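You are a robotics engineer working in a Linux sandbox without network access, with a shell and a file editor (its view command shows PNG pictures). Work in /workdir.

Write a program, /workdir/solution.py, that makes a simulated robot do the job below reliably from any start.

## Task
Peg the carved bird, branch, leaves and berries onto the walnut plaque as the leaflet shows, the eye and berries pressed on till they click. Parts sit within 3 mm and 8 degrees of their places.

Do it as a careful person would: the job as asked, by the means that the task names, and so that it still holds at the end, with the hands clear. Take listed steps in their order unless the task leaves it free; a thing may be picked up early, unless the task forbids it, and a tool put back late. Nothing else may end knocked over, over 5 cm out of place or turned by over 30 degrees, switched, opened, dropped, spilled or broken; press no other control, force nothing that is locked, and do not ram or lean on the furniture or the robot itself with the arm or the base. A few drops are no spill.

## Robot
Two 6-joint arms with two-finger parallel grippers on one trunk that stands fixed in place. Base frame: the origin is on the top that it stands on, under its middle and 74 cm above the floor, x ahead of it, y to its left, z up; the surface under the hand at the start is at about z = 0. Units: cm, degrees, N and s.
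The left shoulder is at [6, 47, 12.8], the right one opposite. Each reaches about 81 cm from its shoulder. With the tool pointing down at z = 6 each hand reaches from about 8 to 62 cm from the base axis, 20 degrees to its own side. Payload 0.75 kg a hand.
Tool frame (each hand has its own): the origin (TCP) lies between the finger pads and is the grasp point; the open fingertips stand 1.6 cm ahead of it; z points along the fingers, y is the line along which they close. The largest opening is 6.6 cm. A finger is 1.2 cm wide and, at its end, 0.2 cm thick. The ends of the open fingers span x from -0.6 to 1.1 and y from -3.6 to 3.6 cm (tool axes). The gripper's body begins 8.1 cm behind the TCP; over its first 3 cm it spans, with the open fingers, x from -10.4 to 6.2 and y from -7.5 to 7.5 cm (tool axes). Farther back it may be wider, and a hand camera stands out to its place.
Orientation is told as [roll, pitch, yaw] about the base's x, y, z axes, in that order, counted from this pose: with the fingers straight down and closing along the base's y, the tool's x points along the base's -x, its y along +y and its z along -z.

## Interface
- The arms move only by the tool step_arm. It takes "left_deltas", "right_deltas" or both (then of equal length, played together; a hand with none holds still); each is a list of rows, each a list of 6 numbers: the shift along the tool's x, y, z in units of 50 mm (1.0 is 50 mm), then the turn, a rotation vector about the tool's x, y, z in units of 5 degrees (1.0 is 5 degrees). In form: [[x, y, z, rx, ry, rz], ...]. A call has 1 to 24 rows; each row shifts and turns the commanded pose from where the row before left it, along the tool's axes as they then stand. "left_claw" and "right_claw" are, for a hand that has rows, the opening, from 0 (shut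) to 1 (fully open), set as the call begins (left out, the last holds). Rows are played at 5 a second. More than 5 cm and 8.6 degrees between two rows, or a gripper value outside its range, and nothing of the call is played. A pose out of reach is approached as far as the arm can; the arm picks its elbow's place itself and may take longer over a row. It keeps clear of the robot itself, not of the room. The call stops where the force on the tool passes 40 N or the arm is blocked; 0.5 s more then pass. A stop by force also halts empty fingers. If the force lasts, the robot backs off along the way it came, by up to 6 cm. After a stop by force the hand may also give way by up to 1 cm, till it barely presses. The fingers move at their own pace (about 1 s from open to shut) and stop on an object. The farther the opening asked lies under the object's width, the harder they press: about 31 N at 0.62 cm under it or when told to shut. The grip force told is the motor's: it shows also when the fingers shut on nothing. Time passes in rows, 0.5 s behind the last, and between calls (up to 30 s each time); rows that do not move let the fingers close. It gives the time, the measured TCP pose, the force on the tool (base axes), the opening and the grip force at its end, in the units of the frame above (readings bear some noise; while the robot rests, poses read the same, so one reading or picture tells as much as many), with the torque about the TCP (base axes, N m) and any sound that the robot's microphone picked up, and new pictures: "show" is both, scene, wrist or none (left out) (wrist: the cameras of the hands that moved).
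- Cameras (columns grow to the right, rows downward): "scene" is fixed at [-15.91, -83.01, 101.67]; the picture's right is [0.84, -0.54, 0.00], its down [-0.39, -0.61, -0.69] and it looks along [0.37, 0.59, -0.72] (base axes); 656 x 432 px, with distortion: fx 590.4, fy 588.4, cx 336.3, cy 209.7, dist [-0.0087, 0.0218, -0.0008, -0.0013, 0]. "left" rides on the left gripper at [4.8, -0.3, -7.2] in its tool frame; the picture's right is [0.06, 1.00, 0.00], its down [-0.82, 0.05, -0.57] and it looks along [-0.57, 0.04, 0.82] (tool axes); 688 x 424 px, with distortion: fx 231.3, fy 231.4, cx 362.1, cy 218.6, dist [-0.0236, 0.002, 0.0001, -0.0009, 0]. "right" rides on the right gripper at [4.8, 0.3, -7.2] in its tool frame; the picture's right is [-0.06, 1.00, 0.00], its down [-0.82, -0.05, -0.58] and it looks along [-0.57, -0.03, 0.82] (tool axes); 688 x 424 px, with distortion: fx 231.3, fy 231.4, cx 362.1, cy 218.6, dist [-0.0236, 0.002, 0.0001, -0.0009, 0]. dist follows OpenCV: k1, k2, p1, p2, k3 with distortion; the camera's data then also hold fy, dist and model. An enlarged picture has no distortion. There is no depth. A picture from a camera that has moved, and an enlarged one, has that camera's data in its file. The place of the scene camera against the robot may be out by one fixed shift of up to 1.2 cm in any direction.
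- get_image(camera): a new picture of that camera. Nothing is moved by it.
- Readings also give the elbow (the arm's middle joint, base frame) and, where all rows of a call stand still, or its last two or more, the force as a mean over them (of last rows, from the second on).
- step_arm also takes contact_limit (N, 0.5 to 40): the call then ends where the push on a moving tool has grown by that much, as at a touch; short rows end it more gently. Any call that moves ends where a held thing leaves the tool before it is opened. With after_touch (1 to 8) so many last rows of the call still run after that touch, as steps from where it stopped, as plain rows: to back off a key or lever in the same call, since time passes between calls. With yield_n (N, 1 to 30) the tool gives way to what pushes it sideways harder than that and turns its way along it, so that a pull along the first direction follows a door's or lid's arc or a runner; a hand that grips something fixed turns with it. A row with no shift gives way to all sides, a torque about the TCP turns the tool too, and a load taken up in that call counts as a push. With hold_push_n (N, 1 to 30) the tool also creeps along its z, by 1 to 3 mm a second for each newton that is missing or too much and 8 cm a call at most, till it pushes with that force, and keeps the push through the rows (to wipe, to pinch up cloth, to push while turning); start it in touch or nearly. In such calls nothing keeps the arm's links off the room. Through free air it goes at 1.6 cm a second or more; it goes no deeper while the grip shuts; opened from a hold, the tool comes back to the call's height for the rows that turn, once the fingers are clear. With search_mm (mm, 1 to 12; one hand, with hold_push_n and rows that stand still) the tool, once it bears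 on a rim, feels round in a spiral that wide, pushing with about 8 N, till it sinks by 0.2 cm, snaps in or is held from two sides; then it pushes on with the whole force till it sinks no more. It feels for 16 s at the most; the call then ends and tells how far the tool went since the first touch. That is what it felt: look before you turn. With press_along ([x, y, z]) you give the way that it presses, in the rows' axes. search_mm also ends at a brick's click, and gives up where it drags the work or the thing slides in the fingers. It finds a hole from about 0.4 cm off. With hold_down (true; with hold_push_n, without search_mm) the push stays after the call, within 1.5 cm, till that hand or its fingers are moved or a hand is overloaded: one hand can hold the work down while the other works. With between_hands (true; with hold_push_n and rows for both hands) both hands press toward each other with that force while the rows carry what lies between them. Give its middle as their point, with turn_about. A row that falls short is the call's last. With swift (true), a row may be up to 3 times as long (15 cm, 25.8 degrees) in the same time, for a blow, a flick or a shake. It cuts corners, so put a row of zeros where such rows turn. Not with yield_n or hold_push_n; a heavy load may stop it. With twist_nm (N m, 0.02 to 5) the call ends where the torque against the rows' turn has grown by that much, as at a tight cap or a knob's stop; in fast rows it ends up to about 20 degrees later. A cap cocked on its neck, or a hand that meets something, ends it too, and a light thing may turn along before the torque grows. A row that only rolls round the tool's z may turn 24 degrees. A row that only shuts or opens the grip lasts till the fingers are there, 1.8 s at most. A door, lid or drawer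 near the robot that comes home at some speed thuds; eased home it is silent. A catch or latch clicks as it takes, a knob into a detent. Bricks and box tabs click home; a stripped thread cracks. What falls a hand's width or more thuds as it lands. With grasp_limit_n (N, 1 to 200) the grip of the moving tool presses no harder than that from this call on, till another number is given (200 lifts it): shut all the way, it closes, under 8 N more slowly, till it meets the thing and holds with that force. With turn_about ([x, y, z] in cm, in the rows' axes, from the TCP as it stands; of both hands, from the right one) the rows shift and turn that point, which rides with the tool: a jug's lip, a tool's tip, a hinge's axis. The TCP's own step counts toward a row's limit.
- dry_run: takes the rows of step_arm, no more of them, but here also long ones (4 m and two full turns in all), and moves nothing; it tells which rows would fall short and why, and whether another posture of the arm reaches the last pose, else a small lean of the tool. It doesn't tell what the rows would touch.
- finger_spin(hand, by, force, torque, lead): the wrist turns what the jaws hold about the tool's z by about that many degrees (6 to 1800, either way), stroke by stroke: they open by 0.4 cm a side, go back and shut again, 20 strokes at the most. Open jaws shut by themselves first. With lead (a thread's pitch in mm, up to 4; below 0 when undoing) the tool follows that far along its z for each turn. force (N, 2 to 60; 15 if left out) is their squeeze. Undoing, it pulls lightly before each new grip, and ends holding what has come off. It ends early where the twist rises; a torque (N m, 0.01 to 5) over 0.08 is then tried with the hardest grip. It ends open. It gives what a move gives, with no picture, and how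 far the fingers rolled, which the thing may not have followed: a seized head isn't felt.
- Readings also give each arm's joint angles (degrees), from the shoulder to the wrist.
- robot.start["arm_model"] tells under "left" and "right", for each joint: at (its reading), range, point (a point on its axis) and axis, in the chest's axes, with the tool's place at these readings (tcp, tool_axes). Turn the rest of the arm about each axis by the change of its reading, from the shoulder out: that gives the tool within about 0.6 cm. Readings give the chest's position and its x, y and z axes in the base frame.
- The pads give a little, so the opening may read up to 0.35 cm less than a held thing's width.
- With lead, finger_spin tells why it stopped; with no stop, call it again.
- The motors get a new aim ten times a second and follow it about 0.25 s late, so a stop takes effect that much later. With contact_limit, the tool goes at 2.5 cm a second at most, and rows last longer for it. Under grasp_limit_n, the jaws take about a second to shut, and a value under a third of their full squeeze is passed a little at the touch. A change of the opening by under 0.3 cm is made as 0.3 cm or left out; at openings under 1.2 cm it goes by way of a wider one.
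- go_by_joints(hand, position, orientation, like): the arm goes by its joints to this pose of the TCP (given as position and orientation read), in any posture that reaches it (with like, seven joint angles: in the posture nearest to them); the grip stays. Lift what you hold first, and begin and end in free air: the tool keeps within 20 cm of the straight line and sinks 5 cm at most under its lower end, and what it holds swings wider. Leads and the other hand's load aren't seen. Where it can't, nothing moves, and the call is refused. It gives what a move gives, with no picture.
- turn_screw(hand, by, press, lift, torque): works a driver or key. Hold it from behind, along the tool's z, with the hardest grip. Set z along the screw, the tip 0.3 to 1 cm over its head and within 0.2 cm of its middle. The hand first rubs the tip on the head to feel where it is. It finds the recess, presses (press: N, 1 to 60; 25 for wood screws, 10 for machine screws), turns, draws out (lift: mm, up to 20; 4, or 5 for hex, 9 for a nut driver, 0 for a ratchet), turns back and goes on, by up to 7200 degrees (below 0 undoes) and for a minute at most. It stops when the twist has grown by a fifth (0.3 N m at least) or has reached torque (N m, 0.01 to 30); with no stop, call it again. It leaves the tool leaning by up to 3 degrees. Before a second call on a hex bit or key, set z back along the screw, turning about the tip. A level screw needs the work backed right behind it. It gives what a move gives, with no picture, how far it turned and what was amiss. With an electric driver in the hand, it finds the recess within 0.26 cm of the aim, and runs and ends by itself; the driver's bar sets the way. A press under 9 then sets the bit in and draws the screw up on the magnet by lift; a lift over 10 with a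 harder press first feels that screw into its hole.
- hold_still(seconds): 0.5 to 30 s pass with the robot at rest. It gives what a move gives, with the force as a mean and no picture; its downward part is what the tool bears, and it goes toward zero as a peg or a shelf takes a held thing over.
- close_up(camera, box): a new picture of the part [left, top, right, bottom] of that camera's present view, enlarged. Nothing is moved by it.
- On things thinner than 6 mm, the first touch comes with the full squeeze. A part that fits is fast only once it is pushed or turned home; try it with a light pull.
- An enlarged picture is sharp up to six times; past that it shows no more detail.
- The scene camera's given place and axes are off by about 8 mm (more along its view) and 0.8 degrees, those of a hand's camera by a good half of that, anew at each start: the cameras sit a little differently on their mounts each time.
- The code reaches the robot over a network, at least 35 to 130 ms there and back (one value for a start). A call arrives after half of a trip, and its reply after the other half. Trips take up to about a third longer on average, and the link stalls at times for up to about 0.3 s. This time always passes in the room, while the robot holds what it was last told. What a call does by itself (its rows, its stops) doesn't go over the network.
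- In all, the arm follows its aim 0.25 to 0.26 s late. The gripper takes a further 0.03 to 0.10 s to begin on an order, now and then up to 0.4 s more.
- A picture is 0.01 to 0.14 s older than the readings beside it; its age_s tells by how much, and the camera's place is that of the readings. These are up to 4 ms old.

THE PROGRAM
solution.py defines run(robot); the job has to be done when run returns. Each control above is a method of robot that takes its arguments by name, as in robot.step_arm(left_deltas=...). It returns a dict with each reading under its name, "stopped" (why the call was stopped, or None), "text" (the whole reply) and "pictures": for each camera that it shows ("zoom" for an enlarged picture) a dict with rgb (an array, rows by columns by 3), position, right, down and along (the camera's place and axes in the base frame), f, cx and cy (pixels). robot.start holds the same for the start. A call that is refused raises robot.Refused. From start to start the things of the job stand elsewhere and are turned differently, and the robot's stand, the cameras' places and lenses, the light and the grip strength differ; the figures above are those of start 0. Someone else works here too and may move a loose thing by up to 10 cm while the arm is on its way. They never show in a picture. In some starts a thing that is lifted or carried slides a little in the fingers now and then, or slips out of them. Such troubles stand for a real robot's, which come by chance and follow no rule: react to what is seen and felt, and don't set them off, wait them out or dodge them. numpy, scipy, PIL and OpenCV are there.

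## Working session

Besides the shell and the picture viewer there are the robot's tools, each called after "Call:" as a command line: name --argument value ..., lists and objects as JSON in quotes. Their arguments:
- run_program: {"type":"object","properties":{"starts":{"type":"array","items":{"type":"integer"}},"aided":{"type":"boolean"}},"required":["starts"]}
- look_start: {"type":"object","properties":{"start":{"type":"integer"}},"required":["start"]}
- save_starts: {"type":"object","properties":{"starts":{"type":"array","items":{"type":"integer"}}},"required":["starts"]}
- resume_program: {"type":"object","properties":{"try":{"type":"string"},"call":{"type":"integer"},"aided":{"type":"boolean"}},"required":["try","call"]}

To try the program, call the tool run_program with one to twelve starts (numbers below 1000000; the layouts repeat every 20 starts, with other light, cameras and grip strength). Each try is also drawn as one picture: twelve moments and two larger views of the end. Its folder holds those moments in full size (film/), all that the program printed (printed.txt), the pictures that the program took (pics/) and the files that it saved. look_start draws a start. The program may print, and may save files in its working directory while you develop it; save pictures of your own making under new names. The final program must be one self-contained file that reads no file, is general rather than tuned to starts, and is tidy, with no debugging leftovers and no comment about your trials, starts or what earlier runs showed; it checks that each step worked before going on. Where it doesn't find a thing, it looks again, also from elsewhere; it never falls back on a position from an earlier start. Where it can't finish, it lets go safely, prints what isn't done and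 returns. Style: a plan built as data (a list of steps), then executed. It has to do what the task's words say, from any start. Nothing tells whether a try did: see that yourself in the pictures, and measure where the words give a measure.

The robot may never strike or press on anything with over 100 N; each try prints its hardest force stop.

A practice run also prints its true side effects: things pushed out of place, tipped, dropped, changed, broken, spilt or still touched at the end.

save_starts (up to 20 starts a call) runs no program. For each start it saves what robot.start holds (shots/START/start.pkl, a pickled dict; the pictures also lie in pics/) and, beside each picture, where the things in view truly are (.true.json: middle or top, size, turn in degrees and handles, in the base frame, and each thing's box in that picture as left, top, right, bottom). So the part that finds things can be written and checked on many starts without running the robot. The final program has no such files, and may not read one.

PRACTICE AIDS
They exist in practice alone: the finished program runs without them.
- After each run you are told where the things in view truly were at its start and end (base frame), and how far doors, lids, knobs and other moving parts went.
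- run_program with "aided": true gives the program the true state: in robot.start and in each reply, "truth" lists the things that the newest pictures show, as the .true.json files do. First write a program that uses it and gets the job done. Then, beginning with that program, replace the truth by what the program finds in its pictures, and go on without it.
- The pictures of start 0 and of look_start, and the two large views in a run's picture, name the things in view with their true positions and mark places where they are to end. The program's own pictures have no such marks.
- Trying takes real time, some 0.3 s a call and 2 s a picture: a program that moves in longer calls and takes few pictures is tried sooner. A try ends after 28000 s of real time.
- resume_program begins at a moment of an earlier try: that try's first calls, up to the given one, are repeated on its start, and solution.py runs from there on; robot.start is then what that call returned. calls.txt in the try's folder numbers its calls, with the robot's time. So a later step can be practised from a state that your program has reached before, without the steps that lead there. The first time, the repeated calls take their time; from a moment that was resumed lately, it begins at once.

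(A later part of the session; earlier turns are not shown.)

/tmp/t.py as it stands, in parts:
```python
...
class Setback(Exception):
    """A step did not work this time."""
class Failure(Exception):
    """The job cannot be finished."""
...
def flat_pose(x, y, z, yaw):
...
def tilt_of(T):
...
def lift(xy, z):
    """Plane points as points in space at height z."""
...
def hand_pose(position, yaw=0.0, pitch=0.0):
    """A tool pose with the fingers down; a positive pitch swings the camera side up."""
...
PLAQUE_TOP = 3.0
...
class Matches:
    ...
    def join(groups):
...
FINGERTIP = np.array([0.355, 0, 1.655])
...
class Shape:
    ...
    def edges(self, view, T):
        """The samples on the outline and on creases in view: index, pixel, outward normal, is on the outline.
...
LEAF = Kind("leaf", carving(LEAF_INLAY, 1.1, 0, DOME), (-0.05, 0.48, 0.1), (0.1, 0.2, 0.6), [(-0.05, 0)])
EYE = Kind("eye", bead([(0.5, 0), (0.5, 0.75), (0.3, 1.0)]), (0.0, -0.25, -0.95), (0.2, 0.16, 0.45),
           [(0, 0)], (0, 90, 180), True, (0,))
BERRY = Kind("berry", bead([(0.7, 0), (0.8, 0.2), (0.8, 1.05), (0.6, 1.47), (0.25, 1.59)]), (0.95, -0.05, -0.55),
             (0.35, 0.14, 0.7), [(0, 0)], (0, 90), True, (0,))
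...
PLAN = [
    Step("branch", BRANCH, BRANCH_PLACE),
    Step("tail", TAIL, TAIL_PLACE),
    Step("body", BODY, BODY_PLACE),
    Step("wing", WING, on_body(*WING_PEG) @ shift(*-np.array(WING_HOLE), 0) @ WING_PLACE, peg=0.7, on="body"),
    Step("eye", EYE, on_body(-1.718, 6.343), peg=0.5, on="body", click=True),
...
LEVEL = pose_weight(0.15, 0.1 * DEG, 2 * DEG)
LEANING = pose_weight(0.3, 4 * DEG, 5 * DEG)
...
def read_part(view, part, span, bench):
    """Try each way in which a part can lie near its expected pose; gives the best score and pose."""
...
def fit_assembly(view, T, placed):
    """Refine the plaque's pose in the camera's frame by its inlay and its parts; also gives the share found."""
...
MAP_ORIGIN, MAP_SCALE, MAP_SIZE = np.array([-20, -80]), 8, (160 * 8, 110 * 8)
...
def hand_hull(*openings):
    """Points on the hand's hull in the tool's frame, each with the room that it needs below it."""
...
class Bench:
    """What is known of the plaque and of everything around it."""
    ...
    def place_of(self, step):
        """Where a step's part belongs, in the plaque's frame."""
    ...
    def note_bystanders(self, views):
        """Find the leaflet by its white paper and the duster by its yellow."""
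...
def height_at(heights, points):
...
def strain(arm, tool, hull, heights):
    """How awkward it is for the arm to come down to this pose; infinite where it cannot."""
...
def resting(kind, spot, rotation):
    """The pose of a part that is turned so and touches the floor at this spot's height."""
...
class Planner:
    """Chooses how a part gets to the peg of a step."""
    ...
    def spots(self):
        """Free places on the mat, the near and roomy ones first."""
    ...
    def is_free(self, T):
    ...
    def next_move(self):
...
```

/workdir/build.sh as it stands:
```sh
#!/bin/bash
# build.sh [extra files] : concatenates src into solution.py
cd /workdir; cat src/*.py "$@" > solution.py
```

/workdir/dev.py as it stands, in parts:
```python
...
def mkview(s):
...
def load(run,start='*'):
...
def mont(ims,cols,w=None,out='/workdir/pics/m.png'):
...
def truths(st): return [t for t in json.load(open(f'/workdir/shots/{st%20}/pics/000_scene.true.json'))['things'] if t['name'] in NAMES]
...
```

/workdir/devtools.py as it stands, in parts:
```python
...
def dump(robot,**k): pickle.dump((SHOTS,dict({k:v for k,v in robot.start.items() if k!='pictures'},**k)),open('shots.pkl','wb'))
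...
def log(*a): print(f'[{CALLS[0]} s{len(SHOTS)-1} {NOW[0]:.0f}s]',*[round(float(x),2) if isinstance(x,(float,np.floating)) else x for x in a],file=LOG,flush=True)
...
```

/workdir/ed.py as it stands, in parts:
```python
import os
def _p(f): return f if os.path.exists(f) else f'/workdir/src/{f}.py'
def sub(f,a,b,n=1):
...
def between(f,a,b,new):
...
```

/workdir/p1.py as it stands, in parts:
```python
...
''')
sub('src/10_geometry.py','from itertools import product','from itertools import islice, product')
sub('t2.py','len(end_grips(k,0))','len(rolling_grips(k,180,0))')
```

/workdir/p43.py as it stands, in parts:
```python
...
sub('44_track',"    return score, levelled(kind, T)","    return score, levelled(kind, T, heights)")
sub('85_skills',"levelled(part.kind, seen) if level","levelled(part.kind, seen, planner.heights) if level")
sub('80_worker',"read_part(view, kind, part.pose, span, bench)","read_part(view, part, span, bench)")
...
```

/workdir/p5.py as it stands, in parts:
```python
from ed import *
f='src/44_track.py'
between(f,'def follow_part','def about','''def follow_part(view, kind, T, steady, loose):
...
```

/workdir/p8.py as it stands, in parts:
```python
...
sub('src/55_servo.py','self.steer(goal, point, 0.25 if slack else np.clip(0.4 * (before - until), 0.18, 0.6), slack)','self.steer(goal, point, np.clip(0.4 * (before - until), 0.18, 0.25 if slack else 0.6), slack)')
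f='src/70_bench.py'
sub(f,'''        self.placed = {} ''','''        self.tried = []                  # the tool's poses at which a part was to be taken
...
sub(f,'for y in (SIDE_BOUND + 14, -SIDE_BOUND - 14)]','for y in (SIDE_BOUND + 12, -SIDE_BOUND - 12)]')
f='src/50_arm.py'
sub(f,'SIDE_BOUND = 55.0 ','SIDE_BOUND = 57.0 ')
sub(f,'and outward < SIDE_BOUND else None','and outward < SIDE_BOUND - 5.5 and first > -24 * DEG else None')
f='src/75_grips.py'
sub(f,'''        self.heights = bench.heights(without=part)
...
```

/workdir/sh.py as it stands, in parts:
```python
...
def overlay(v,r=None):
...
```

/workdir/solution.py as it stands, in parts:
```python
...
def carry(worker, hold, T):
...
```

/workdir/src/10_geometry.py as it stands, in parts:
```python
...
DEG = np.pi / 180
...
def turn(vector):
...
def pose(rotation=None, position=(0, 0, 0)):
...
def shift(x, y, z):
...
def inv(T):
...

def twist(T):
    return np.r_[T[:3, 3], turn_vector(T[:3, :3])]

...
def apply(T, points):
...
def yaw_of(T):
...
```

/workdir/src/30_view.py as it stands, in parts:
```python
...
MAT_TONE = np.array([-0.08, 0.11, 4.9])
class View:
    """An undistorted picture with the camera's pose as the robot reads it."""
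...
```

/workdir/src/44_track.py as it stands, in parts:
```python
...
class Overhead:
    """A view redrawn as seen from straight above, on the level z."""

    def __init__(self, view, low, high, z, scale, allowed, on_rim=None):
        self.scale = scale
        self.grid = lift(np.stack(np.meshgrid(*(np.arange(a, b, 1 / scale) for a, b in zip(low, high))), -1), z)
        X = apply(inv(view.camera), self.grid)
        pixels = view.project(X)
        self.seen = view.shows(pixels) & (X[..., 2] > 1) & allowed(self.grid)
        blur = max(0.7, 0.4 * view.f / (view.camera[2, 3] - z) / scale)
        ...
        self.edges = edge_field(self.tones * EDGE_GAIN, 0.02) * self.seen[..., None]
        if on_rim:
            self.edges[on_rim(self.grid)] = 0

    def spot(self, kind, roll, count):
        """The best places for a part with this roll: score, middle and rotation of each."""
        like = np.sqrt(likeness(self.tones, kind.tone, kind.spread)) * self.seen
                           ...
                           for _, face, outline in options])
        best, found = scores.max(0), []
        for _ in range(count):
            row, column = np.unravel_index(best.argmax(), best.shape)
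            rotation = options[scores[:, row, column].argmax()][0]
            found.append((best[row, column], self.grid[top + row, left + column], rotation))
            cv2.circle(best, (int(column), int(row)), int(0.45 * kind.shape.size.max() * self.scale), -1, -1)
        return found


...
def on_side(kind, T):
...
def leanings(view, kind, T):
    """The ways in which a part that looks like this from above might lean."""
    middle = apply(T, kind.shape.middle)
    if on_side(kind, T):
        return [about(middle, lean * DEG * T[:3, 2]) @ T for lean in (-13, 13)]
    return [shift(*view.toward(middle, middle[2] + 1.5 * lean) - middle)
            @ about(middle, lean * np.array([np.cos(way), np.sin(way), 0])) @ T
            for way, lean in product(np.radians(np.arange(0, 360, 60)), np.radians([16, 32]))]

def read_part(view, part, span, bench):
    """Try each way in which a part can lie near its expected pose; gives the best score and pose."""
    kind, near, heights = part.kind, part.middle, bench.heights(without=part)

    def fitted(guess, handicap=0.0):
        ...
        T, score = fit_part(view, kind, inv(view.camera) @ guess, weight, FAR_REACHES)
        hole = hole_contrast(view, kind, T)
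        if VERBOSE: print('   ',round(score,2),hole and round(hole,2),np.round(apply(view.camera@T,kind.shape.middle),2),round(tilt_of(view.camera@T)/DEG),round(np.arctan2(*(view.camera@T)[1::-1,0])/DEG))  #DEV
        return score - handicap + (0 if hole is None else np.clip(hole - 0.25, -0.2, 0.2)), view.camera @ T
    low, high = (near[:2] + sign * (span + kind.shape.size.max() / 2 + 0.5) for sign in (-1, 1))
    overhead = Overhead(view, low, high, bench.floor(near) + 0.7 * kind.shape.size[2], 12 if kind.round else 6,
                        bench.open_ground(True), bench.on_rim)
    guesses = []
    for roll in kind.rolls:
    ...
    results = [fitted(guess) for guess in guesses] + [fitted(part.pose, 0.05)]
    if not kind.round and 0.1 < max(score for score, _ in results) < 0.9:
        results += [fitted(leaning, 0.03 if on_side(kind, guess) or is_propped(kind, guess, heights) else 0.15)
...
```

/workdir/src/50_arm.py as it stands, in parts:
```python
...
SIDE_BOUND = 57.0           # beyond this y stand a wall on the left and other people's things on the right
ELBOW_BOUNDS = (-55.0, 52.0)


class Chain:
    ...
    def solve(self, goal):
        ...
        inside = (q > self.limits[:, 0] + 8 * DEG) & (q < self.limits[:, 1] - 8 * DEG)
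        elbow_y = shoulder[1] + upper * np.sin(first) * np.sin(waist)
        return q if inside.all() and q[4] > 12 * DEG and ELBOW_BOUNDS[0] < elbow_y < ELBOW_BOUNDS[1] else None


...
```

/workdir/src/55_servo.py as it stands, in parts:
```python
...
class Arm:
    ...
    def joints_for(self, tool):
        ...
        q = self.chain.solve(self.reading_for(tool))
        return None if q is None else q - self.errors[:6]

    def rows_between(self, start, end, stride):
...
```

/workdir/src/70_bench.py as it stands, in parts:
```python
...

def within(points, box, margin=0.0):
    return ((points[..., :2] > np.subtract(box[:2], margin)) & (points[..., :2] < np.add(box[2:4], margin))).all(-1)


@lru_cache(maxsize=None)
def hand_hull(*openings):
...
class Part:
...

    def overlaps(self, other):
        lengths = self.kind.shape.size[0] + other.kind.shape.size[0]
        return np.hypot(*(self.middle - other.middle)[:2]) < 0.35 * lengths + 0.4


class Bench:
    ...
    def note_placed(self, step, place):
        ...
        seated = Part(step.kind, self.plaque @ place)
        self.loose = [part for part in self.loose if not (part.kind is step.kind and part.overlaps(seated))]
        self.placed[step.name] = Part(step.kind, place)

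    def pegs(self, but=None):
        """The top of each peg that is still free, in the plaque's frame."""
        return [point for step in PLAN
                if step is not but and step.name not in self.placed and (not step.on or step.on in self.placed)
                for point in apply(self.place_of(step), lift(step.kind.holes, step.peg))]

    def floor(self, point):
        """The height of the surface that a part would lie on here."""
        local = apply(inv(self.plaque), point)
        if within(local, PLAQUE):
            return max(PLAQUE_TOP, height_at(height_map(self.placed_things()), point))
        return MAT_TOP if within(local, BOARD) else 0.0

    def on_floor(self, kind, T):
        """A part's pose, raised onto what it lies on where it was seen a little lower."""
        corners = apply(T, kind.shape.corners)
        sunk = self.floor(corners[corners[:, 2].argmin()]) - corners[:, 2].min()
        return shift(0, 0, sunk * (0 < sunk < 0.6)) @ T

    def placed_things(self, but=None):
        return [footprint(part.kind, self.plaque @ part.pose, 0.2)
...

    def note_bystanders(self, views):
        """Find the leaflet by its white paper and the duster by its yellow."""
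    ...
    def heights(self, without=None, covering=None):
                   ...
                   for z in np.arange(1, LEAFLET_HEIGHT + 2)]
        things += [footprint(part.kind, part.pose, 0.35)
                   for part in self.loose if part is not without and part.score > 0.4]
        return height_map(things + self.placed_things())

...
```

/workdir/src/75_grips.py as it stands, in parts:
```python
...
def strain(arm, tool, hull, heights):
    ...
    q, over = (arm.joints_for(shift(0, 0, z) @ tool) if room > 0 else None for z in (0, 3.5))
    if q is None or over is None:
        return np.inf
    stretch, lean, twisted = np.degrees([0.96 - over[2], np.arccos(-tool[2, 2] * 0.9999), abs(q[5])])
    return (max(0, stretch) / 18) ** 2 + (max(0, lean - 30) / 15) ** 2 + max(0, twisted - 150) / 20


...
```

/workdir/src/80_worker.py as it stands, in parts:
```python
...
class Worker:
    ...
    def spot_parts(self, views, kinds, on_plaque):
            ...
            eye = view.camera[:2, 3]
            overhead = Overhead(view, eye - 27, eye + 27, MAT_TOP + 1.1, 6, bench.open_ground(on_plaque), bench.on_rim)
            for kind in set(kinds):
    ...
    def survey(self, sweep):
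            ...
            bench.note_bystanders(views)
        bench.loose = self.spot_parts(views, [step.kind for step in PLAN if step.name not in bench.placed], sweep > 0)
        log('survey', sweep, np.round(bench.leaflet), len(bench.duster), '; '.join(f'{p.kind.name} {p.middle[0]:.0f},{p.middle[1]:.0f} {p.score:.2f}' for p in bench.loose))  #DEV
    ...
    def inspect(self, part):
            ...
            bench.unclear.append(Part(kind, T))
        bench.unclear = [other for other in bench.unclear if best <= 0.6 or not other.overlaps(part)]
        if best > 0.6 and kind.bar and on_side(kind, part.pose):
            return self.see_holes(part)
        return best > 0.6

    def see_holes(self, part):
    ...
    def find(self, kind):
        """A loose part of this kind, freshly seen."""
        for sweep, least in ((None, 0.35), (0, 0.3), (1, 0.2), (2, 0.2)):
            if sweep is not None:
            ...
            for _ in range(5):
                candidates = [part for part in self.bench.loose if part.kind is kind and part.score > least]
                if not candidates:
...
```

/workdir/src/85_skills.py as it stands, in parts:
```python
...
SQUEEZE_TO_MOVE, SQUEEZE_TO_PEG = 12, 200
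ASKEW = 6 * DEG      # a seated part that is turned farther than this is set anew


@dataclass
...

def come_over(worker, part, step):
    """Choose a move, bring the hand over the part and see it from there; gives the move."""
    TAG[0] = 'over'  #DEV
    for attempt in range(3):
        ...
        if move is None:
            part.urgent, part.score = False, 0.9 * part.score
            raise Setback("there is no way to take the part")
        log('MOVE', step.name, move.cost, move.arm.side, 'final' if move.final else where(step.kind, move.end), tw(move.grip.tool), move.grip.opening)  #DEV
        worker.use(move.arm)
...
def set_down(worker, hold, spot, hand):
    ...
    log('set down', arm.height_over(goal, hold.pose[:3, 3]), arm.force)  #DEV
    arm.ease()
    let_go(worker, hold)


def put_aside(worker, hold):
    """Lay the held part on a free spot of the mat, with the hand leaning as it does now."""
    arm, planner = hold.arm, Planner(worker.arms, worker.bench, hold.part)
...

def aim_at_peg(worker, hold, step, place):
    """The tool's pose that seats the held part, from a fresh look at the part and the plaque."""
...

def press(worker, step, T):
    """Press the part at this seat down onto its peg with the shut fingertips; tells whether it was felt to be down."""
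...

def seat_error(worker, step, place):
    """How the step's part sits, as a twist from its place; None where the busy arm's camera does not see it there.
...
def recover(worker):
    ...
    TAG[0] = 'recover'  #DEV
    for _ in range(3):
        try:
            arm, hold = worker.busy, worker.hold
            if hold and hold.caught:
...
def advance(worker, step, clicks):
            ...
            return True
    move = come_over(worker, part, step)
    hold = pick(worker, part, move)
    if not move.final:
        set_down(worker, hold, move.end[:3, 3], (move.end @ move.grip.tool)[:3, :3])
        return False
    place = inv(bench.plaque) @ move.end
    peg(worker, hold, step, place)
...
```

```bash
cd /workdir && cp -r src src_bak10 && cat ed.py && cat > p44.py <<'E'
import re
def sub(f,a,b):
    p='/workdir/src/'+f;s=open(p).read();assert s.count(a)==1,(f,a,s.count(a));open(p,'w').write(s.replace(a,b))
# elbow bound
sub('50_arm.py','ELBOW_BOUNDS = (-55.0, 52.0)\n','ELBOW_BOX = (-11.0, -55.0, 99.0, 52.0)     # least x, least y, most x, most y\n')
sub('50_arm.py','''        elbow_y = shoulder[1] + upper * np.sin(first) * np.sin(waist)
        return q if inside.all() and q[4] > 12 * DEG and ELBOW_BOUNDS[0] < elbow_y < ELBOW_BOUNDS[1] else None
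''','''        elbow = shoulder[:2] + upper * np.sin(first) * np.array([np.cos(waist), np.sin(waist)])
        return q if inside.all() and q[4] > 12 * DEG and within(elbow, ELBOW_BOX) else None
''')
W='''def within(points, box, margin=0.0):
    return ((points[..., :2] > np.subtract(box[:2], margin)) & (points[..., :2] < np.add(box[2:4], margin))).all(-1)


'''
sub('70_bench.py',W,'')
sub('10_geometry.py','def twist(T):',W+'def twist(T):')
# wrist
sub('75_grips.py','''    if q is None or over is None:
        return np.inf
    stretch, lean, twisted = np.degrees([0.96 - over[2], np.arccos(-tool[2, 2] * 0.9999), abs(q[5])])
    return (max(0, stretch) / 18) ** 2 + (max(0, lean - 30) / 15) ** 2 + max(0, twisted - 150) / 20
''','''    if q is None or over is None or abs(q - over).max() > 25 * DEG:
        return np.inf
    stretch, lean, twisted = np.degrees([0.96 - over[2], np.arccos(-tool[2, 2] * 0.9999), abs(q[5])])
    straight = max(0, 28 - min(q[4], over[4]) / DEG)
    return ((max(0, stretch) / 18) ** 2 + (max(0, lean - 30) / 15) ** 2 + max(0, twisted - 150) / 20
            + (straight / 6) ** 2)
''')
# overhead
sub('44_track.py','''    """A view redrawn as seen from straight above, on the level z."""

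    def __init__(self, view, low, high, z, scale, allowed, on_rim=None):
        self.scale = scale
''','''    """A view of the bench redrawn as seen from straight above, on the level z."""

    def __init__(self, view, bench, low, high, z, scale, on_plaque=True):
        self.view, self.bench, self.scale = view, bench, scale
''')
sub('44_track.py','& allowed(self.grid)','& bench.open_ground(self.grid, on_plaque)')
sub('44_track.py','''        if on_rim:
            self.edges[on_rim(self.grid)] = 0
''','''        rim = bench.rim_edges(self.grid)
        self.edges -= rim * np.maximum(0, (self.edges * rim).sum(2, keepdims=True))
''')
sub('44_track.py','"""The best places for a part with this roll: score','"""The best places for a loose part with this roll: score')
sub('44_track.py','''        best, found = scores.max(0), []
        for _ in range(count):
            row, column = np.unravel_index(best.argmax(), best.shape)
            rotation = options[scores[:, row, column].argmax()][0]
            found.append((best[row, column], self.grid[top + row, left + column], rotation))
            cv2.circle(best, (int(column), int(row)), int(0.45 * kind.shape.size.max() * self.scale), -1, -1)
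        return found
''','''        best, grid, found = scores.max(0), self.grid[top:top + height, left:left + width], []

        def strike_out(point):
            best[np.linalg.norm(grid - point, axis=2) < 0.45 * kind.shape.size.max()] = -1

        for other in self.bench.seated(kind):
            strike_out(self.view.toward(other.middle, grid[0, 0, 2]))
        for _ in range(count):
            row, column = np.unravel_index(best.argmax(), best.shape)
            found.append((best[row, column], grid[row, column], options[scores[:, row, column].argmax()][0]))
            strike_out(grid[row, column])
        return found
''')
sub('44_track.py','''    overhead = Overhead(view, low, high, bench.floor(near) + 0.7 * kind.shape.size[2], 12 if kind.round else 6,
                        bench.open_ground(True), bench.on_rim)
''','''    overhead = Overhead(view, bench, low, high, bench.floor(near) + 0.7 * kind.shape.size[2], 12 if kind.round else 6)
''')
sub('44_track.py','''    middle = apply(T, kind.shape.middle)
    if on_side(kind, T):
''','''    middle = apply(T, kind.shape.middle)
    if kind.round:
        return [pose(turn([0, 0, yaw]) @ turn([roll, 0, 0]), middle) @ shift(*-kind.shape.middle)
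                for yaw, roll in product(np.radians(np.arange(0, 360, 45)), np.radians([28, 55])) if T[2, 2] > 0.9]
    if on_side(kind, T):
''')
sub('44_track.py','''        hole = hole_contrast(view, kind, T)
''','''        hole, middle = hole_contrast(view, kind, T), apply(view.camera @ T, kind.shape.middle)
        if any(np.hypot(*(view.toward(middle, other.middle[2]) - other.middle)[:2]) < 0.7 for other in seated):
            return 0.0, guess
''')
sub('44_track.py','''    kind, near, heights = part.kind, part.middle, bench.heights(without=part)
''','''    kind, near = part.kind, part.middle
    heights, seated = bench.heights(without=part), bench.seated(kind)
''')
sub('44_track.py','if not kind.round and 0.1 < max(score for score, _ in results) < 0.9:','if 0.1 < max(score for score, _ in results) < 0.9:')
# bench
sub('70_bench.py','''        self.loose = [part for part in self.loose if not (part.kind is step.kind and part.overlaps(seated))]
        self.placed[step.name] = Part(step.kind, place)
''','''        self.loose = [part for part in self.loose if not (part.kind is step.kind and part.overlaps(seated))]
        self.placed[step.name] = Part(step.kind, place)

    def note_seen(self, part):
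        """A loose part has been made out, so nearby sightings of its kind were sightings of it."""
        self.loose = [other for other in self.loose
                      if other is part or other.kind is not part.kind or not other.overlaps(part, 1.4)]
        self.unclear = [other for other in self.unclear if not other.overlaps(part)]

    def seated(self, kind):
        """The parts of this kind that are in their places, posed in the base frame."""
        return [Part(kind, self.plaque @ part.pose) for part in self.placed.values() if part.kind is kind]

    def missing(self):
        return [step.kind for step in PLAN if step.name not in self.placed]

    def likely_loose(self):
        """The sightings that are likely to be real: of each kind, no more than are missing."""
        parts = sorted((part for part in self.loose if part.score > 0.4), key=lambda part: -part.score)
        return [part for rank, part in enumerate(parts)
                if sum(other.kind is part.kind for other in parts[:rank]) < self.missing().count(part.kind)]
''')
sub('70_bench.py','''    def overlaps(self, other):
        lengths = self.kind.shape.size[0] + other.kind.shape.size[0]
        return np.hypot(*(self.middle - other.middle)[:2]) < 0.35 * lengths + 0.4
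''','''    def overlaps(self, other, margin=0.4):
        lengths = self.kind.shape.size[0] + other.kind.shape.size[0]
        return np.hypot(*(self.middle - other.middle)[:2]) < 0.35 * lengths + margin
''')
s=open('/workdir/src/70_bench.py').read()
a=s.index('    def placed_things(self, but=None):');b=s.index('    def note_bystanders')
s=s[:a]+'''    def placed_things(self):
        return [footprint(part.kind, self.plaque @ part.pose, 0.2) for part in self.placed.values()]

    def open_ground(self, points, on_plaque):
        """Tells at which of these points a loose part might lie."""
        local = apply(inv(self.plaque), points)
        hidden = within(local, (self.leaflet[0], LEAFLET_FOOT + 0.5, self.leaflet[1], 99))
        raised = np.any([within(local, box) for box in (PLAQUE, *CLAMPS)], 0)
        return np.where(raised, on_plaque, ~hidden & (np.hypot(points[..., 0], points[..., 1]) > 8))

    def rim_edges(self, points):
        """The edge field that the board's rim makes at these points."""
        local = apply(inv(self.plaque), points)[..., :2]
        outside = np.maximum(BOARD[:2] - local, local - BOARD[2:4])
        angle = 2 * yaw_of(self.plaque) + np.pi * outside.argmax(-1)
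        near = abs(outside.max(-1, keepdims=True) + 0.1) < 0.8
        return (np.dstack([np.cos(angle), np.sin(angle)]) * near).astype(np.float32)

'''+s[b:]
open('/workdir/src/70_bench.py','w').write(s)
sub('70_bench.py','''        things += [footprint(part.kind, part.pose, 0.35)
                   for part in self.loose if part is not without and part.score > 0.4]
''','''        things += [footprint(part.kind, part.pose, 0.35) for part in self.likely_loose() if part is not without]
''')
# worker
sub('80_worker.py','Overhead(view, eye - 27, eye + 27, MAT_TOP + 1.1, 6, bench.open_ground(on_plaque), bench.on_rim)','Overhead(view, bench, eye - 27, eye + 27, MAT_TOP + 1.1, 6, on_plaque)')
sub('80_worker.py','self.spot_parts(views, [step.kind for step in PLAN if step.name not in bench.placed], sweep > 0)','self.spot_parts(views, bench.missing(), bool(sweep or bench.placed))')
sub('80_worker.py','''        bench.unclear = [other for other in bench.unclear if best <= 0.6 or not other.overlaps(part)]
        if best > 0.6 and kind.bar and on_side(kind, part.pose):
            return self.see_holes(part)
        return best > 0.6
''','''        if best <= 0.6:
            return False
        bench.note_seen(part)
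        return self.see_holes(part) if kind.bar and on_side(kind, part.pose) else True
''')
sub('80_worker.py','for sweep, least in ((None, 0.35), (0, 0.3), (1, 0.2), (2, 0.2)):','for sweep in (None, *range(len(SURVEYS))):')
sub('80_worker.py','if part.kind is kind and part.score > least]','if part.kind is kind]')
E
python p44.py; cat src/30_view.py | grep -n "def toward" -A8
```

```text
import os
def _p(f): return f if os.path.exists(f) else f'/workdir/src/{f}.py'
def sub(f,a,b,n=1):
    f=_p(f);s=open(f).read();assert a in s,(f,a);open(f,'w').write(s.replace(a,b,n))
def between(f,a,b,new):
    f=_p(f);s=open(f).read();i=s.index(a);j=s.index(b,i) if b else len(s);open(f,'w').write(s[:i]+new+s[j:])
33:    def toward(self, point, z):
34-        """Where the ray through this point meets the level z."""
35-        eye = self.camera[:3, 3]
36-        return point + (eye - point) * (z - point[2]) / (eye[2] - point[2])
37-
38-    def shows(self, pixels, mask=None, margin=3):
39-        height, width = self.hidden.shape
40-        inside = ((pixels > margin) & (pixels < [width - 1 - margin, height - 1 - margin])).all(-1)
41-        column, row = np.moveaxis(np.where(inside[..., None], pixels + 0.5, 0).astype(int), -1, 0)
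```

```bash
cd /workdir && sed -n 1,32p src/30_view.py; cat > t13.py <<'E'
from dev import *
import dev
from sh import overlay
def pic(d,n,S,side='right'):
    p=json.load(open(f'runs/{d}/pics/{n}_zoom.json'));p['rgb']=cv2.imread(f'runs/{d}/pics/{n}_zoom.png')[...,::-1]
    v=View(p);v.camera=v.read;v.s={'fits':[]};v.mat=MAT_TONE
    v.hidden=np.zeros(p['rgb'].shape[:2],np.uint8);return v
def bench_upto(n):
    b=Bench(flat_pose(32.7,0,PLAQUE_TOP,-90*DEG))
    for s in PLAN[:n]: b.placed[s.name]=Part(s.kind,b.place_of(s))
    return b
def fix(v,b):
    _,rough=search_plaque(v,[32.7,0],16,np.radians(np.arange(-102,-77,2)))
    T,sh=fit_plaque(v,inv(v.camera)@rough,pose_weight(2,6*DEG))[::2]
    T,sh=fit_assembly(v,T,b.placed);print('share',sh)
    return inv(v.read)@b.plaque@inv(T)
if __name__=='__main__':
  ims=[]
  for d,n,wide,close,kind,guess in (('049_start119',12,888,(884,886,890,892,904),BERRY,(30.6,-4.4,3.0)),('049_start116',6,485,(483,),LEAF,(28.9,-3,3))):
    b=bench_upto(n);v=pic(d,wide,0);E=fix(v,b);v.camera=v.read@E
    w=Worker([],b)
    ps=w.spot_parts([v],[kind]*3,True);print([(p.middle.round(1),round(p.score,2)) for p in ps])
    for c in close:
        v=pic(d,c,0);v.camera=v.read@E;t=time.time()
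        sc,T=read_part(v,ps[0],1.5,b);print(c,sc,apply(T,kind.shape.middle),tilt_of(T)/DEG,T[:3,2],time.time()-t)
        v.s['fits'].append((kind.name,inv(v.camera)@T));ims.append(overlay(v))
  mont(ims,3,460)
E
python t13.py
```

```text
# -------------------------------------------------------------------------------------- pictures

# A tone is (log red/green, log green/blue, log green): shade changes only the last of the three.
MAT_TONE = np.array([-0.08, 0.11, 4.9])


class View:
    """An undistorted picture with the camera's pose as the robot reads it."""

    def __init__(self, picture):
        self.rgb = picture["rgb"].astype(np.float32)
        red, green, blue = np.moveaxis(np.log(self.rgb + 8), -1, 0)
        self.tones = np.dstack([red - green, green - blue, green])
        self.mat = MAT_TONE
        self.f = picture["f"]
        self.centre = np.array([picture["cx"], picture["cy"]])
        axes = np.array([picture["right"], picture["down"], picture["along"]]).T
        self.read = pose(Rotation.from_matrix(axes).as_matrix(), picture["position"])
        self.camera = self.read
        self.hidden = np.zeros(self.rgb.shape[:2], np.uint8)

    def project(self, points):
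        """Pixels of points that are given in the camera's frame."""
        return points[..., :2] / np.maximum(points[..., 2:], 0.5) * self.f + self.centre

    def ground(self, pixels, z):
        """Where the rays through these pixels meet the level z."""
        rays = lift((np.asarray(pixels) - self.centre) / self.f, 1.0) @ self.camera[:3, :3].T
        return self.camera[:3, 3] + rays * (z - self.camera[2, 3]) / np.minimum(rays[..., 2:], -1e-3)

share 0.9095744680851063
[(array([30.7, -4.1,  3.8]), np.float32(0.61)), (array([35.5, -0.1,  6.8]), np.float32(0.27)), (array([32.3, -1.6,  6.8]), np.float32(0.24))]
884 0.8931301075084812 [30.458 -3.937  4.287] 31.525798257094003 [0.082 0.516 0.852] 0.8282980918884277
886 0.8160113172286803 [30.502 -3.953  4.109] 33.56648120714551 [0.105 0.543 0.833] 0.5668461322784424
890 0.9202033052681886 [30.441 -3.925  4.346] 31.765413508959938 [0.078 0.521 0.85 ] 0.48544740676879883
892 0.8495905127496924 [30.513 -3.987  4.105] 34.21731572749862 [0.114 0.551 0.827] 0.4477677345275879
904 0.8477702508053491 [30.508 -3.965  4.067] 34.19036246864575 [0.115 0.55  0.827] 0.4568963050842285
share 0.8941326530612245
[(array([28.6, -2.2,  5.3]), np.float32(0.82)), (array([17.4, -8.6,  0.8]), np.float32(0.42))]
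483 0.88081369295309 [28.675 -2.199  5.614] 15.376105295772804 [ 0.258 -0.063  0.964] 0.9520816802978516
```

View /workdir/pics/m.png

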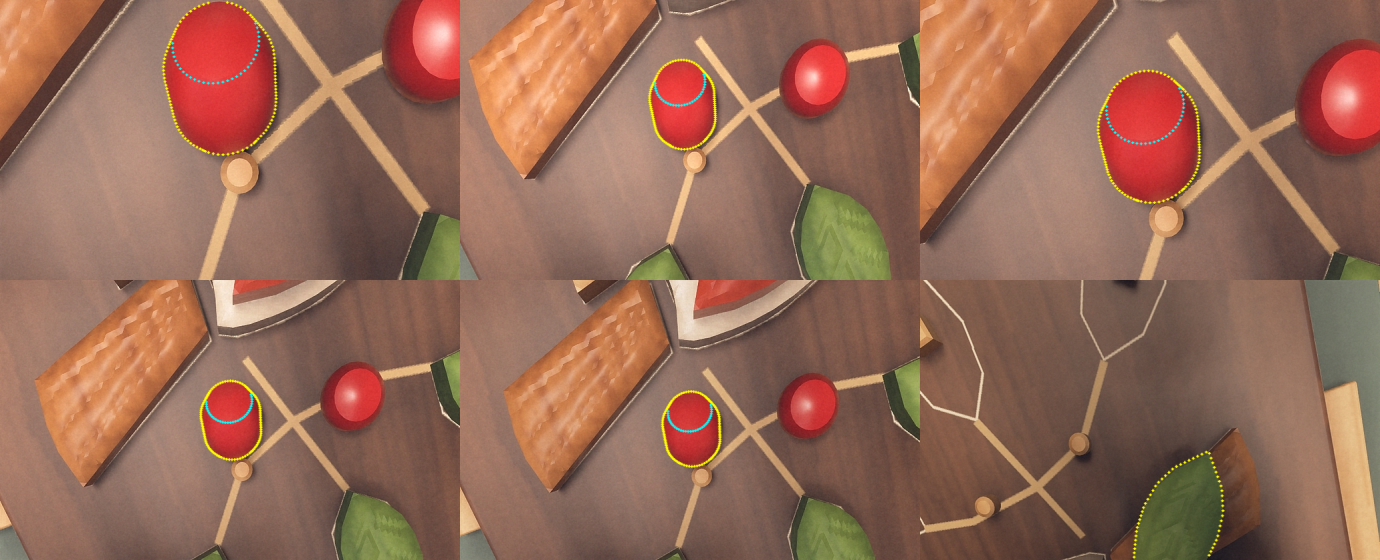

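```bash
cd /workdir && cat > p45.py <<'E'
from ed import *
sub('85_skills','''def come_over(worker, part, step):
    """Choose a move, bring the hand over the part and see it from there; gives the move."""
''','''def come_over(worker, part, step):
    """Choose a move, bring the hand over the part and see it from there; gives the move, or None if there is none."""
''')
sub('85_skills','''            part.urgent, part.score = False, 0.9 * part.score
            raise Setback("there is no way to take the part")
''','''            return None
''')
between('85_skills','def put_aside(worker, hold):','def aim_at_peg','''def put_aside(worker, hold, skip):
    """Lay the held part on a free spot of the mat, past the first few, with the hand leaning as it does now."""
    arm, planner = hold.arm, Planner(worker.arms, worker.bench, hold.part)
    for spot, yaw in product(planner.spots()[skip:], np.radians([0, 45, -45, 90, -90, 135, -135, 180])):
        hand = turn([0, 0, yaw]) @ arm.tool[:3, :3]
        end = resting(hold.kind, spot, hand @ hold.pose[:3, :3])
        tool = shift(0, 0, 0.6) @ end @ inv(hold.pose)
        if planner.is_free(end) and strain(arm, tool, hold.hull, planner.heights) < np.inf:
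            return set_down(worker, hold, spot, hand)
    raise Failure("there is no room to lay the part down")


''')
sub('85_skills','''    for _ in range(3):
        try:
            arm, hold = worker.busy, worker.hold''','''    for attempt in range(4):
        try:
            arm, hold = worker.busy, worker.hold''')
sub('85_skills','put_aside(worker, hold)\n','put_aside(worker, hold, 5 * attempt)\n')
sub('85_skills','''        arm.ease()
        if entered or hold.caught:
''','''        arm.ease()
        if entered and step.click and not hold.caught and check_hold(worker, hold):
            entered = tilt_of(arm.tool @ hold.pose) < 18 * DEG
            log('upright?', tilt_of(arm.tool @ hold.pose) / DEG)  #DEV
        if entered or hold.caught:
''')
between('85_skills','def press(worker, step, T):','def seat_error','''def hover(worker, tops, heights):
    """Bring a hand over the first of these points, set to touch each with its shut fingertips; gives arm and pose."""
    options = []
    for arm, lean, yaw in product(worker.arms_for(tops[0]), (0, 15, -15), range(0, 360, 30)):
        tools = [hand_pose(top, yaw * DEG, lean * DEG) @ shift(*-FINGERTIP) for top in tops]
        cost = max(strain(arm, shift(0, 0, 0.6) @ tool, hand_hull(0), heights) for tool in tools)
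        options.append((cost + 1.4 * abs(lean), arm, tools[0]))
    cost, arm, goal = min(options, key=lambda option: option[0])
    if cost == np.inf:
        raise Setback("the fingertips cannot get at the part")
    worker.use(arm)
    worker.fly(arm, shift(0, 0, 3.5) @ goal)
    return arm, goal


def touch(arm, goal, above):
    """Shut the fingers and bring their tips down on a top that stands at most so far above its goal."""
    arm.set_opening(0)
    arm.lower(goal, FINGERTIP, above + 0.3, 4)
    arm.centre(goal, FINGERTIP, 0.08)
    arm.lower(goal, FINGERTIP, 0.1, 3, slack=0.05)


def lift_off(arm):
    arm.ease()
    arm.go(shift(0, 0, 3.5) @ arm.tool, 1.0)
    arm.set_opening(WIDEST)


def press(worker, step, T):
    """Press the part at this seat down onto its peg with the shut fingertips; tells whether it was felt to be down."""
    TAG[0] = 'press'  #DEV
    top = apply(T, [*np.mean(step.kind.holes, 0), step.kind.shape.size[2]])
    arm, goal = hover(worker, [top], worker.bench.heights(covering=step))
    seen, score, view = worker.track(arm, step.kind, T, LEVEL, LEANING)
    if score > 0.45:
        goal = shift(*view.toward(apply(seen @ inv(T), top), top[2]) - top) @ goal
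    clicks = arm.clicks
    touch(arm, goal, step.peg)
    if arm.clicks == clicks:
        arm.bear_down(FINGERTIP, PRESSING if step.click else SEATING)
    left = arm.height_over(goal, FINGERTIP)
    log('pressed', left, arm.force, tilt_of(goal) / DEG)  #DEV
    lift_off(arm)
    return left < 0.25


def drag(worker, part):
    """Draw a part that cannot be gripped a little way toward open ground, under the shut fingertips."""
    TAG[0] = 'drag'  #DEV
    heights, points = worker.bench.heights(without=part), apply(part.pose, part.kind.shape.points)
    top = lift(part.middle[:2], points[np.linalg.norm((points - part.middle)[:, :2], axis=1) < 0.7, 2].max())
    room = cv2.distanceTransform((heights < part.middle[2] - 0.2).astype(np.uint8), cv2.DIST_L2, 3) / MAP_SCALE
    paths = [np.linspace(0, DRAG, 9)[:, None] * [np.cos(way), np.sin(way), 0] for way in np.radians(range(0, 360, 15))]
    path = max(paths, key=lambda path: np.log(0.1 + height_at(room, points + path[:, None]).clip(0, 8)).sum())
    part.urgent, part.score = False, 0.9 * part.score
    arm, goal = hover(worker, top + path[::4], heights)
    log('DRAG', top, path[-1], arm.side)  #DEV
    touch(arm, goal, 0.3)
    arm.bear_down(FINGERTIP, SEATING[:1])
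    start = apply(arm.tool, FINGERTIP)
    for due in start + path[1:]:
        arm.nudge(path[1])
        behind = due - apply(arm.tool, FINGERTIP)
        log('  drag', behind, arm.force)  #DEV
        if np.hypot(*behind[:2]) > 1 or behind[2] > 0.6:
            break
    part.pose = shift(*lift((apply(arm.tool, FINGERTIP) - start)[:2], 0)) @ part.pose
    lift_off(arm)


''')
sub('85_skills','''    move = come_over(worker, part, step)
''','''    move = come_over(worker, part, step)
    if move is None:
        print(f"The {step.name} cannot be gripped where it lies, so it is drawn out.")
        drag(worker, part)
        return False
''')
sub('85_skills','is set anew\n','is set anew\nDRAG = 2.8           # how far a part is drawn out of a tight spot\n')
E
python p45.py; grep -n "def bead" -A14 src/40_shape.py; grep -n "class Shape" -A22 src/40_shape.py
cat > t14.py <<'E'
from t13 import *
dev.odd=lambda *a:None
for d,S,n,wide,c,kind in (('049_start119',119,12,888,886,BERRY),('049_start116',116,6,485,483,LEAF)):
    st=pickle.load(open(f'shots/{S}/start.pkl','rb'))
    class R: start=st
    arms=[Arm(R,s) for s in('left','right')]
    b=bench_upto(n);v=pic(d,wide,0);E=fix(v,b);v.camera=v.read@E
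    w=Worker(arms,b);ps=w.spot_parts([v],[kind]*3,True);b.loose=ps
    v=pic(d,c,0);v.camera=v.read@E;ps[0].score,ps[0].pose=read_part(v,ps[0],1.5,b)
    t=time.time();m=Planner(arms,b,ps[0],PLAN[n]).next_move();print(time.time()-t,m and (m.cost,m.arm.side,m.final,m.grip.opening,(m.start@m.grip.tool)[:3].round(2)))
E
python t14.py
```

```text
87:def bead(profile):
88-    """A turned part, from its radius at each height."""
89-    angles = np.arange(28) * 2 * np.pi / 28
90-    return Shape(np.array([lift(radius * np.c_[np.cos(angles), np.sin(angles)], z) for radius, z in profile]))
8:class Shape:
9-    """A solid made of stacked rings (counter-clockwise, lowest first), with samples along its edges."""
10-
11-    def __init__(self, rings, rounded=False):
12-        self.rings = rings
13-        self.corners = rings.reshape(-1, 3)
14-        self.middle = (self.corners.min(0) + self.corners.max(0)) / 2
15-        self.size = np.ptp(self.corners, axis=0)
16-        index = np.arange(len(self.corners)).reshape(rings.shape[:2])
17-        beside = np.roll(index, -1, 1)
18-        self.quads = np.stack([index[:-1], beside[:-1], beside[1:], index[1:]], -1).reshape(-1, 4)
19-        a, b, c, d = self.corners[self.quads.T]
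20-        walls = unit(np.cross(c - a, d - b)).reshape(len(rings) - 1, -1, 3)
21-        level = np.broadcast_to(UP, walls[:1].shape)
22-        faces = np.concatenate([-level, walls, level])
23-        starts, ends = np.r_[index, index[:-1]].ravel(), np.r_[beside, index[1:]].ravel()
24-        pairs = np.stack([np.r_[faces[:-1], np.roll(walls, 1, 1)], np.r_[faces[1:], walls]], 2).reshape(-1, 2, 3)
25-        spans = self.corners[ends] - self.corners[starts]
26-        step = np.clip(self.size.max() / 40, 0.07, 0.16)
27-        counts = np.maximum(np.rint(np.linalg.norm(spans, axis=1) / step).astype(int), 1)
28-        edge = np.repeat(np.arange(len(counts)), counts)
29-        along = np.concatenate([(np.arange(count) + 0.5) / count for count in counts])
30-        self.points = self.corners[starts][edge] + spans[edge] * along[:, None]
share 0.9095744680851063
0.42946863174438477 (np.float64(5.435723531359043), 'right', True, np.float64(2.8), array([[-0.2 ,  0.95, -0.23, 30.91],
       [ 0.98,  0.19, -0.06, -4.1 ],
       [-0.01, -0.24, -0.97,  5.61]]))
share 0.8941326530612245
0.09781527519226074 (np.float64(1.3752643649016352), 'right', True, np.float64(3.3523750000000003), array([[-0.67, -0.74, -0.03, 29.32],
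       [-0.7 ,  0.63,  0.32, -1.92],
       [-0.22,  0.24, -0.95,  6.86]]))
```

```bash
cd /workdir && cat > p46.py <<'E'
from ed import *
sub('85_skills','''    top = lift(part.middle[:2], points[np.linalg.norm((points - part.middle)[:, :2], axis=1) < 0.7, 2].max())
''','''    inner = np.argsort(np.linalg.norm((points - part.middle)[:, :2], axis=1))[:len(points) // 3]
    top = lift(part.middle[:2], points[inner, 2].max())
''')
sub('85_skills','touch(arm, goal, 0.3)','touch(arm, shift(0, 0, -0.4) @ goal, 0.6)')
E
python p46.py; ls runs/*/shots.pkl | tail -22 | cut -d/ -f2 | tr '\n' ' '; cat > t15.py <<'E'
from t13 import *
KN={k.name:k for k in KINDS}
for f in sorted(glob.glob('runs/*/shots.pkl'))[-int(sys.argv[1]):]:
    shots,st=pickle.load(open(f,'rb'));out=[]
    for i,s in enumerate(shots):
        if s['tag']=='inspect' and 'expected' in s and s['fits'][0][0] in('eye','berry'):
            v=mkview(s);k=KN[s['fits'][0][0]];old=v.camera@s['fits'][0][1]
            b=bench_upto(4 if k is EYE else 10)
            sc,T=read_part(v,Part(k,old),1.5,b)
            d=np.linalg.norm(apply(T,k.shape.middle)-apply(old,k.shape.middle))
            flag=abs(tilt_of(T)-tilt_of(old))>10*DEG or d>0.25
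            out.append(f'{k.name[0]}{sc:.2f}'+(f'[s{i} {tilt_of(old)/DEG:.0f}->{tilt_of(T)/DEG:.0f} {d:.1f}]' if flag else ''))
    print(f.split('/')[1],' '.join(out)[:400])
E
python t15.py 22
```

```text
036_start42 036_start47 036_start50 036_start51 036_start55 036_start58 038_start72 044_start72 047_start99 050_start111 050_start114 050_start116 050_start117 050_start119 900_start0 900_start1 900_start13 900_start16 900_start2 900_start34 900_start7 900_start9 036_start42 e1.00 b0.99 b0.99 b0.98
036_start47 e1.00 b0.99 b0.76 b0.99 b0.96 b0.95
036_start50 e1.00 b0.99 b1.00 b0.99
036_start51 e1.00 b0.99 b0.99 b0.99[s168 87->0 2.4] b0.99[s169 88->0 1.6] b0.31 b0.24[s171 100->88 1.7] b0.98
036_start55 e0.97 b0.98 b0.99 b0.96
036_start58 e0.99 e0.95 b0.97 b0.99 b0.94 b0.82 b0.82 b0.55 b0.99 b0.99
038_start72 
044_start72 
047_start99 
050_start111 e0.98 b0.99 b0.98 b0.96 b0.96 b0.95 b0.95 b0.96 b0.96 b0.95 b0.96 b0.95 b0.96 b0.95 b0.95 b0.95 b0.96 b0.95 b0.96
050_start114 e0.94 b1.00 b1.00 b0.91
050_start116 e1.00 b0.99 b1.00 b0.99
050_start117 e0.99 e1.00 e1.00 e1.00 e1.00 e1.00 e1.00 e1.00 e1.00 e1.00 e1.00 e1.00 e1.00 e1.00 e1.00 e1.00
050_start119 e1.00 b1.00 b1.00 b0.99[s186 96->0 2.2] b0.97
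900_start0 
900_start1 
900_start13 
900_start16 
900_start2 
900_start34 
900_start7 
900_start9 
```

```bash
cd /workdir && cat > t16.py <<'E'
from t13 import *
for f in sorted(glob.glob('runs/03[56]*/shots.pkl'))[-7:]+sorted(glob.glob('runs/050*/shots.pkl')):
    shots,st=pickle.load(open(f,'rb'));S=int(f.split('start')[1].split('/')[0])
    vs=[mkview(s) for s in shots if s['tag']=='survey'][:10]
    b=bench_upto(0);b.note_bystanders(vs);w=Worker([],b)
    b.loose=ps=w.spot_parts(vs,b.missing(),False)
    tr=truths(S);lk=b.likely_loose()
    def real(p): return any(NAMES[t['name']] is p.kind and np.hypot(*(np.array(t.get('middle',t.get('position')))[:2]-p.middle[:2]))<2 for t in tr)
    print(S,'real',len([p for p in ps if real(p)]),'low',[f'{p.kind.name} {p.score:.2f}' for p in ps if real(p) and p.score<0.5],'| other',[f'{p.kind.name} {p.middle[0]:.0f},{p.middle[1]:.0f} {p.score:.2f}'+'*'*(p in lk) for p in ps if not real(p) and p.score>0.3])
E
python t16.py
```

```text
Traceback (most recent call last):
  File "/workdir/t16.py", line 9, in <module>
    print(S,'real',len([p for p in ps if real(p)]),'low',[f'{p.kind.name} {p.score:.2f}' for p in ps if real(p) and p.score<0.5],'| other',[f'{p.kind.name} {p.middle[0]:.0f},{p.middle[1]:.0f} {p.score:.2f}'+'*'*(p in lk) for p in ps if not real(p) and p.score>0.3])
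                                         ~~~~^^^
  File "/workdir/t16.py", line 8, in real
    def real(p): return any(NAMES[t['name']] is p.kind and np.hypot(*(np.array(t.get('middle',t.get('position')))[:2]-p.middle[:2]))<2 for t in tr)
                        ~~~^^^^^^^^^^^^^^^^^^^^^^^^^^^^^^^^^^^^^^^^^^^^^^^^^^^^^^^^^^^^^^^^^^^^^^^^^^^^^^^^^^^^^^^^^^^^^^^^^^^^^^^^^^^^^^^^^^^^^^^^
  File "/workdir/t16.py", line 8, in <genexpr>
    def real(p): return any(NAMES[t['name']] is p.kind and np.hypot(*(np.array(t.get('middle',t.get('position')))[:2]-p.middle[:2]))<2 for t in tr)
                                                                      ~~~~~~~~~~~~~~~~~~~~~~~~~~~~~~~~~~~~~~~~~~~^^^^
IndexError: too many indices for array: array is 0-dimensional, but 1 were indexed
```

```bash
cd /workdir && python -c "
from dev import *
print(truths(11)[0])"; sed -i "s/t.get('middle',t.get('position'))/next(t[k] for k in t if k.startswith(('middle','centre','center','top')))/" t16.py; python t16.py
```

```text
{'name': 'carved branch', 'centre': [47.6, 18.6, 2.0], 'size': [11.4, 3.5, 1.6], 'yaw': 78.0, 'tilt': 0, 'foot_top_z': [1.2, 2.8], 'box': [300, 192, 326, 208]}
38 real 14 low [] | other ['body 17,2 0.31']
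42 real 13 low [] | other ['branch 16,34 0.32', 'branch 58,-44 0.31', 'branch 52,3 0.31', 'branch 61,-26 0.30']
47 real 13 low ['body 0.48'] | other ['branch 62,-26 0.34', 'branch 52,-6 0.33', 'branch 15,35 0.33', 'branch 10,17 0.31']
50 real 13 low [] | other ['branch 16,35 0.32']
51 real 13 low [] | other ['branch 61,28 0.34', 'branch 14,32 0.32', 'branch 18,19 0.32', 'branch 52,-24 0.30']
55 real 13 low [] | other ['branch 20,-18 0.36', 'branch 18,41 0.30']
58 real 13 low [] | other ['eye 49,15 0.50', 'body 16,-37 0.33', 'body 12,3 0.31', 'branch 18,41 0.31']
111 real 13 low ['body 0.49'] | other ['branch 18,-38 0.33', 'branch 45,-41 0.32', 'branch 18,19 0.31']
114 real 13 low [] | other ['branch 52,-3 0.37', 'branch 52,25 0.36', 'branch 71,-33 0.34', 'branch 51,-21 0.33', 'branch 15,35 0.33', 'branch 58,-31 0.31']
116 real 13 low ['leaf 0.44', 'eye 0.35'] | other ['berry 42,-30 0.77*', 'branch 52,12 0.37', 'branch 15,33 0.32', 'branch 18,42 0.30']
117 real 14 low [] | other ['branch 52,12 0.39', 'branch 61,28 0.33', 'branch 18,41 0.31', 'body 17,-10 0.30']
119 real 12 low [] | other ['leaf 17,-29 0.78*', 'branch 15,33 0.46', 'branch 18,25 0.37', 'branch 32,43 0.32', 'body 17,-37 0.31', 'branch 43,43 0.31']
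```

```bash
cd /workdir && cat > e15.py <<'E'
_peg=peg;_come=come_over;DROPPED={};RNG=[None]
def peg(worker,hold,step,place):
    if step.name in('wing','eye','leaf 3','leaf 5','berry 1','berry 3') and step.name not in DROPPED:
        arm=hold.arm;b=worker.bench
        for _ in range(30):
            T=shift(*RNG[0].uniform(-4,4,2),0)@b.plaque@place
            hs=b.heights(hold.part)
            T[2,3]=height_at(hs,apply(T,hold.kind.shape.corners)).max()+1.5
            if within(apply(inv(b.plaque),T[:3,3]),PLAQUE,-2) and strain(arm,T@inv(hold.pose),hand_hull(4.0),hs)<np.inf: break
        else: return _peg(worker,hold,step,place)
        DROPPED[step.name]=RNG[0].random()<0.3
        carry(worker,hold,T);log('DROP',where(hold.kind,T))
        arm.set_opening(arm.opening+1.2)
        raise Setback('dropped on purpose')
    return _peg(worker,hold,step,place)
def come_over(worker,part,step):
    if DROPPED.get(step.name):
        DROPPED[step.name]=False;log('FORCED DRAG');return None
    return _come(worker,part,step)
_run=run
def run(robot):
    RNG[0]=np.random.default_rng(int(abs(sum(robot.start['left_position']))*1000))
    try: _run(robot)
    finally: dump(robot)
E
./build.sh devtools.py e15.py; python -c "import ast;ast.parse(open('solution.py').read())"
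```

```text
(no output)
```

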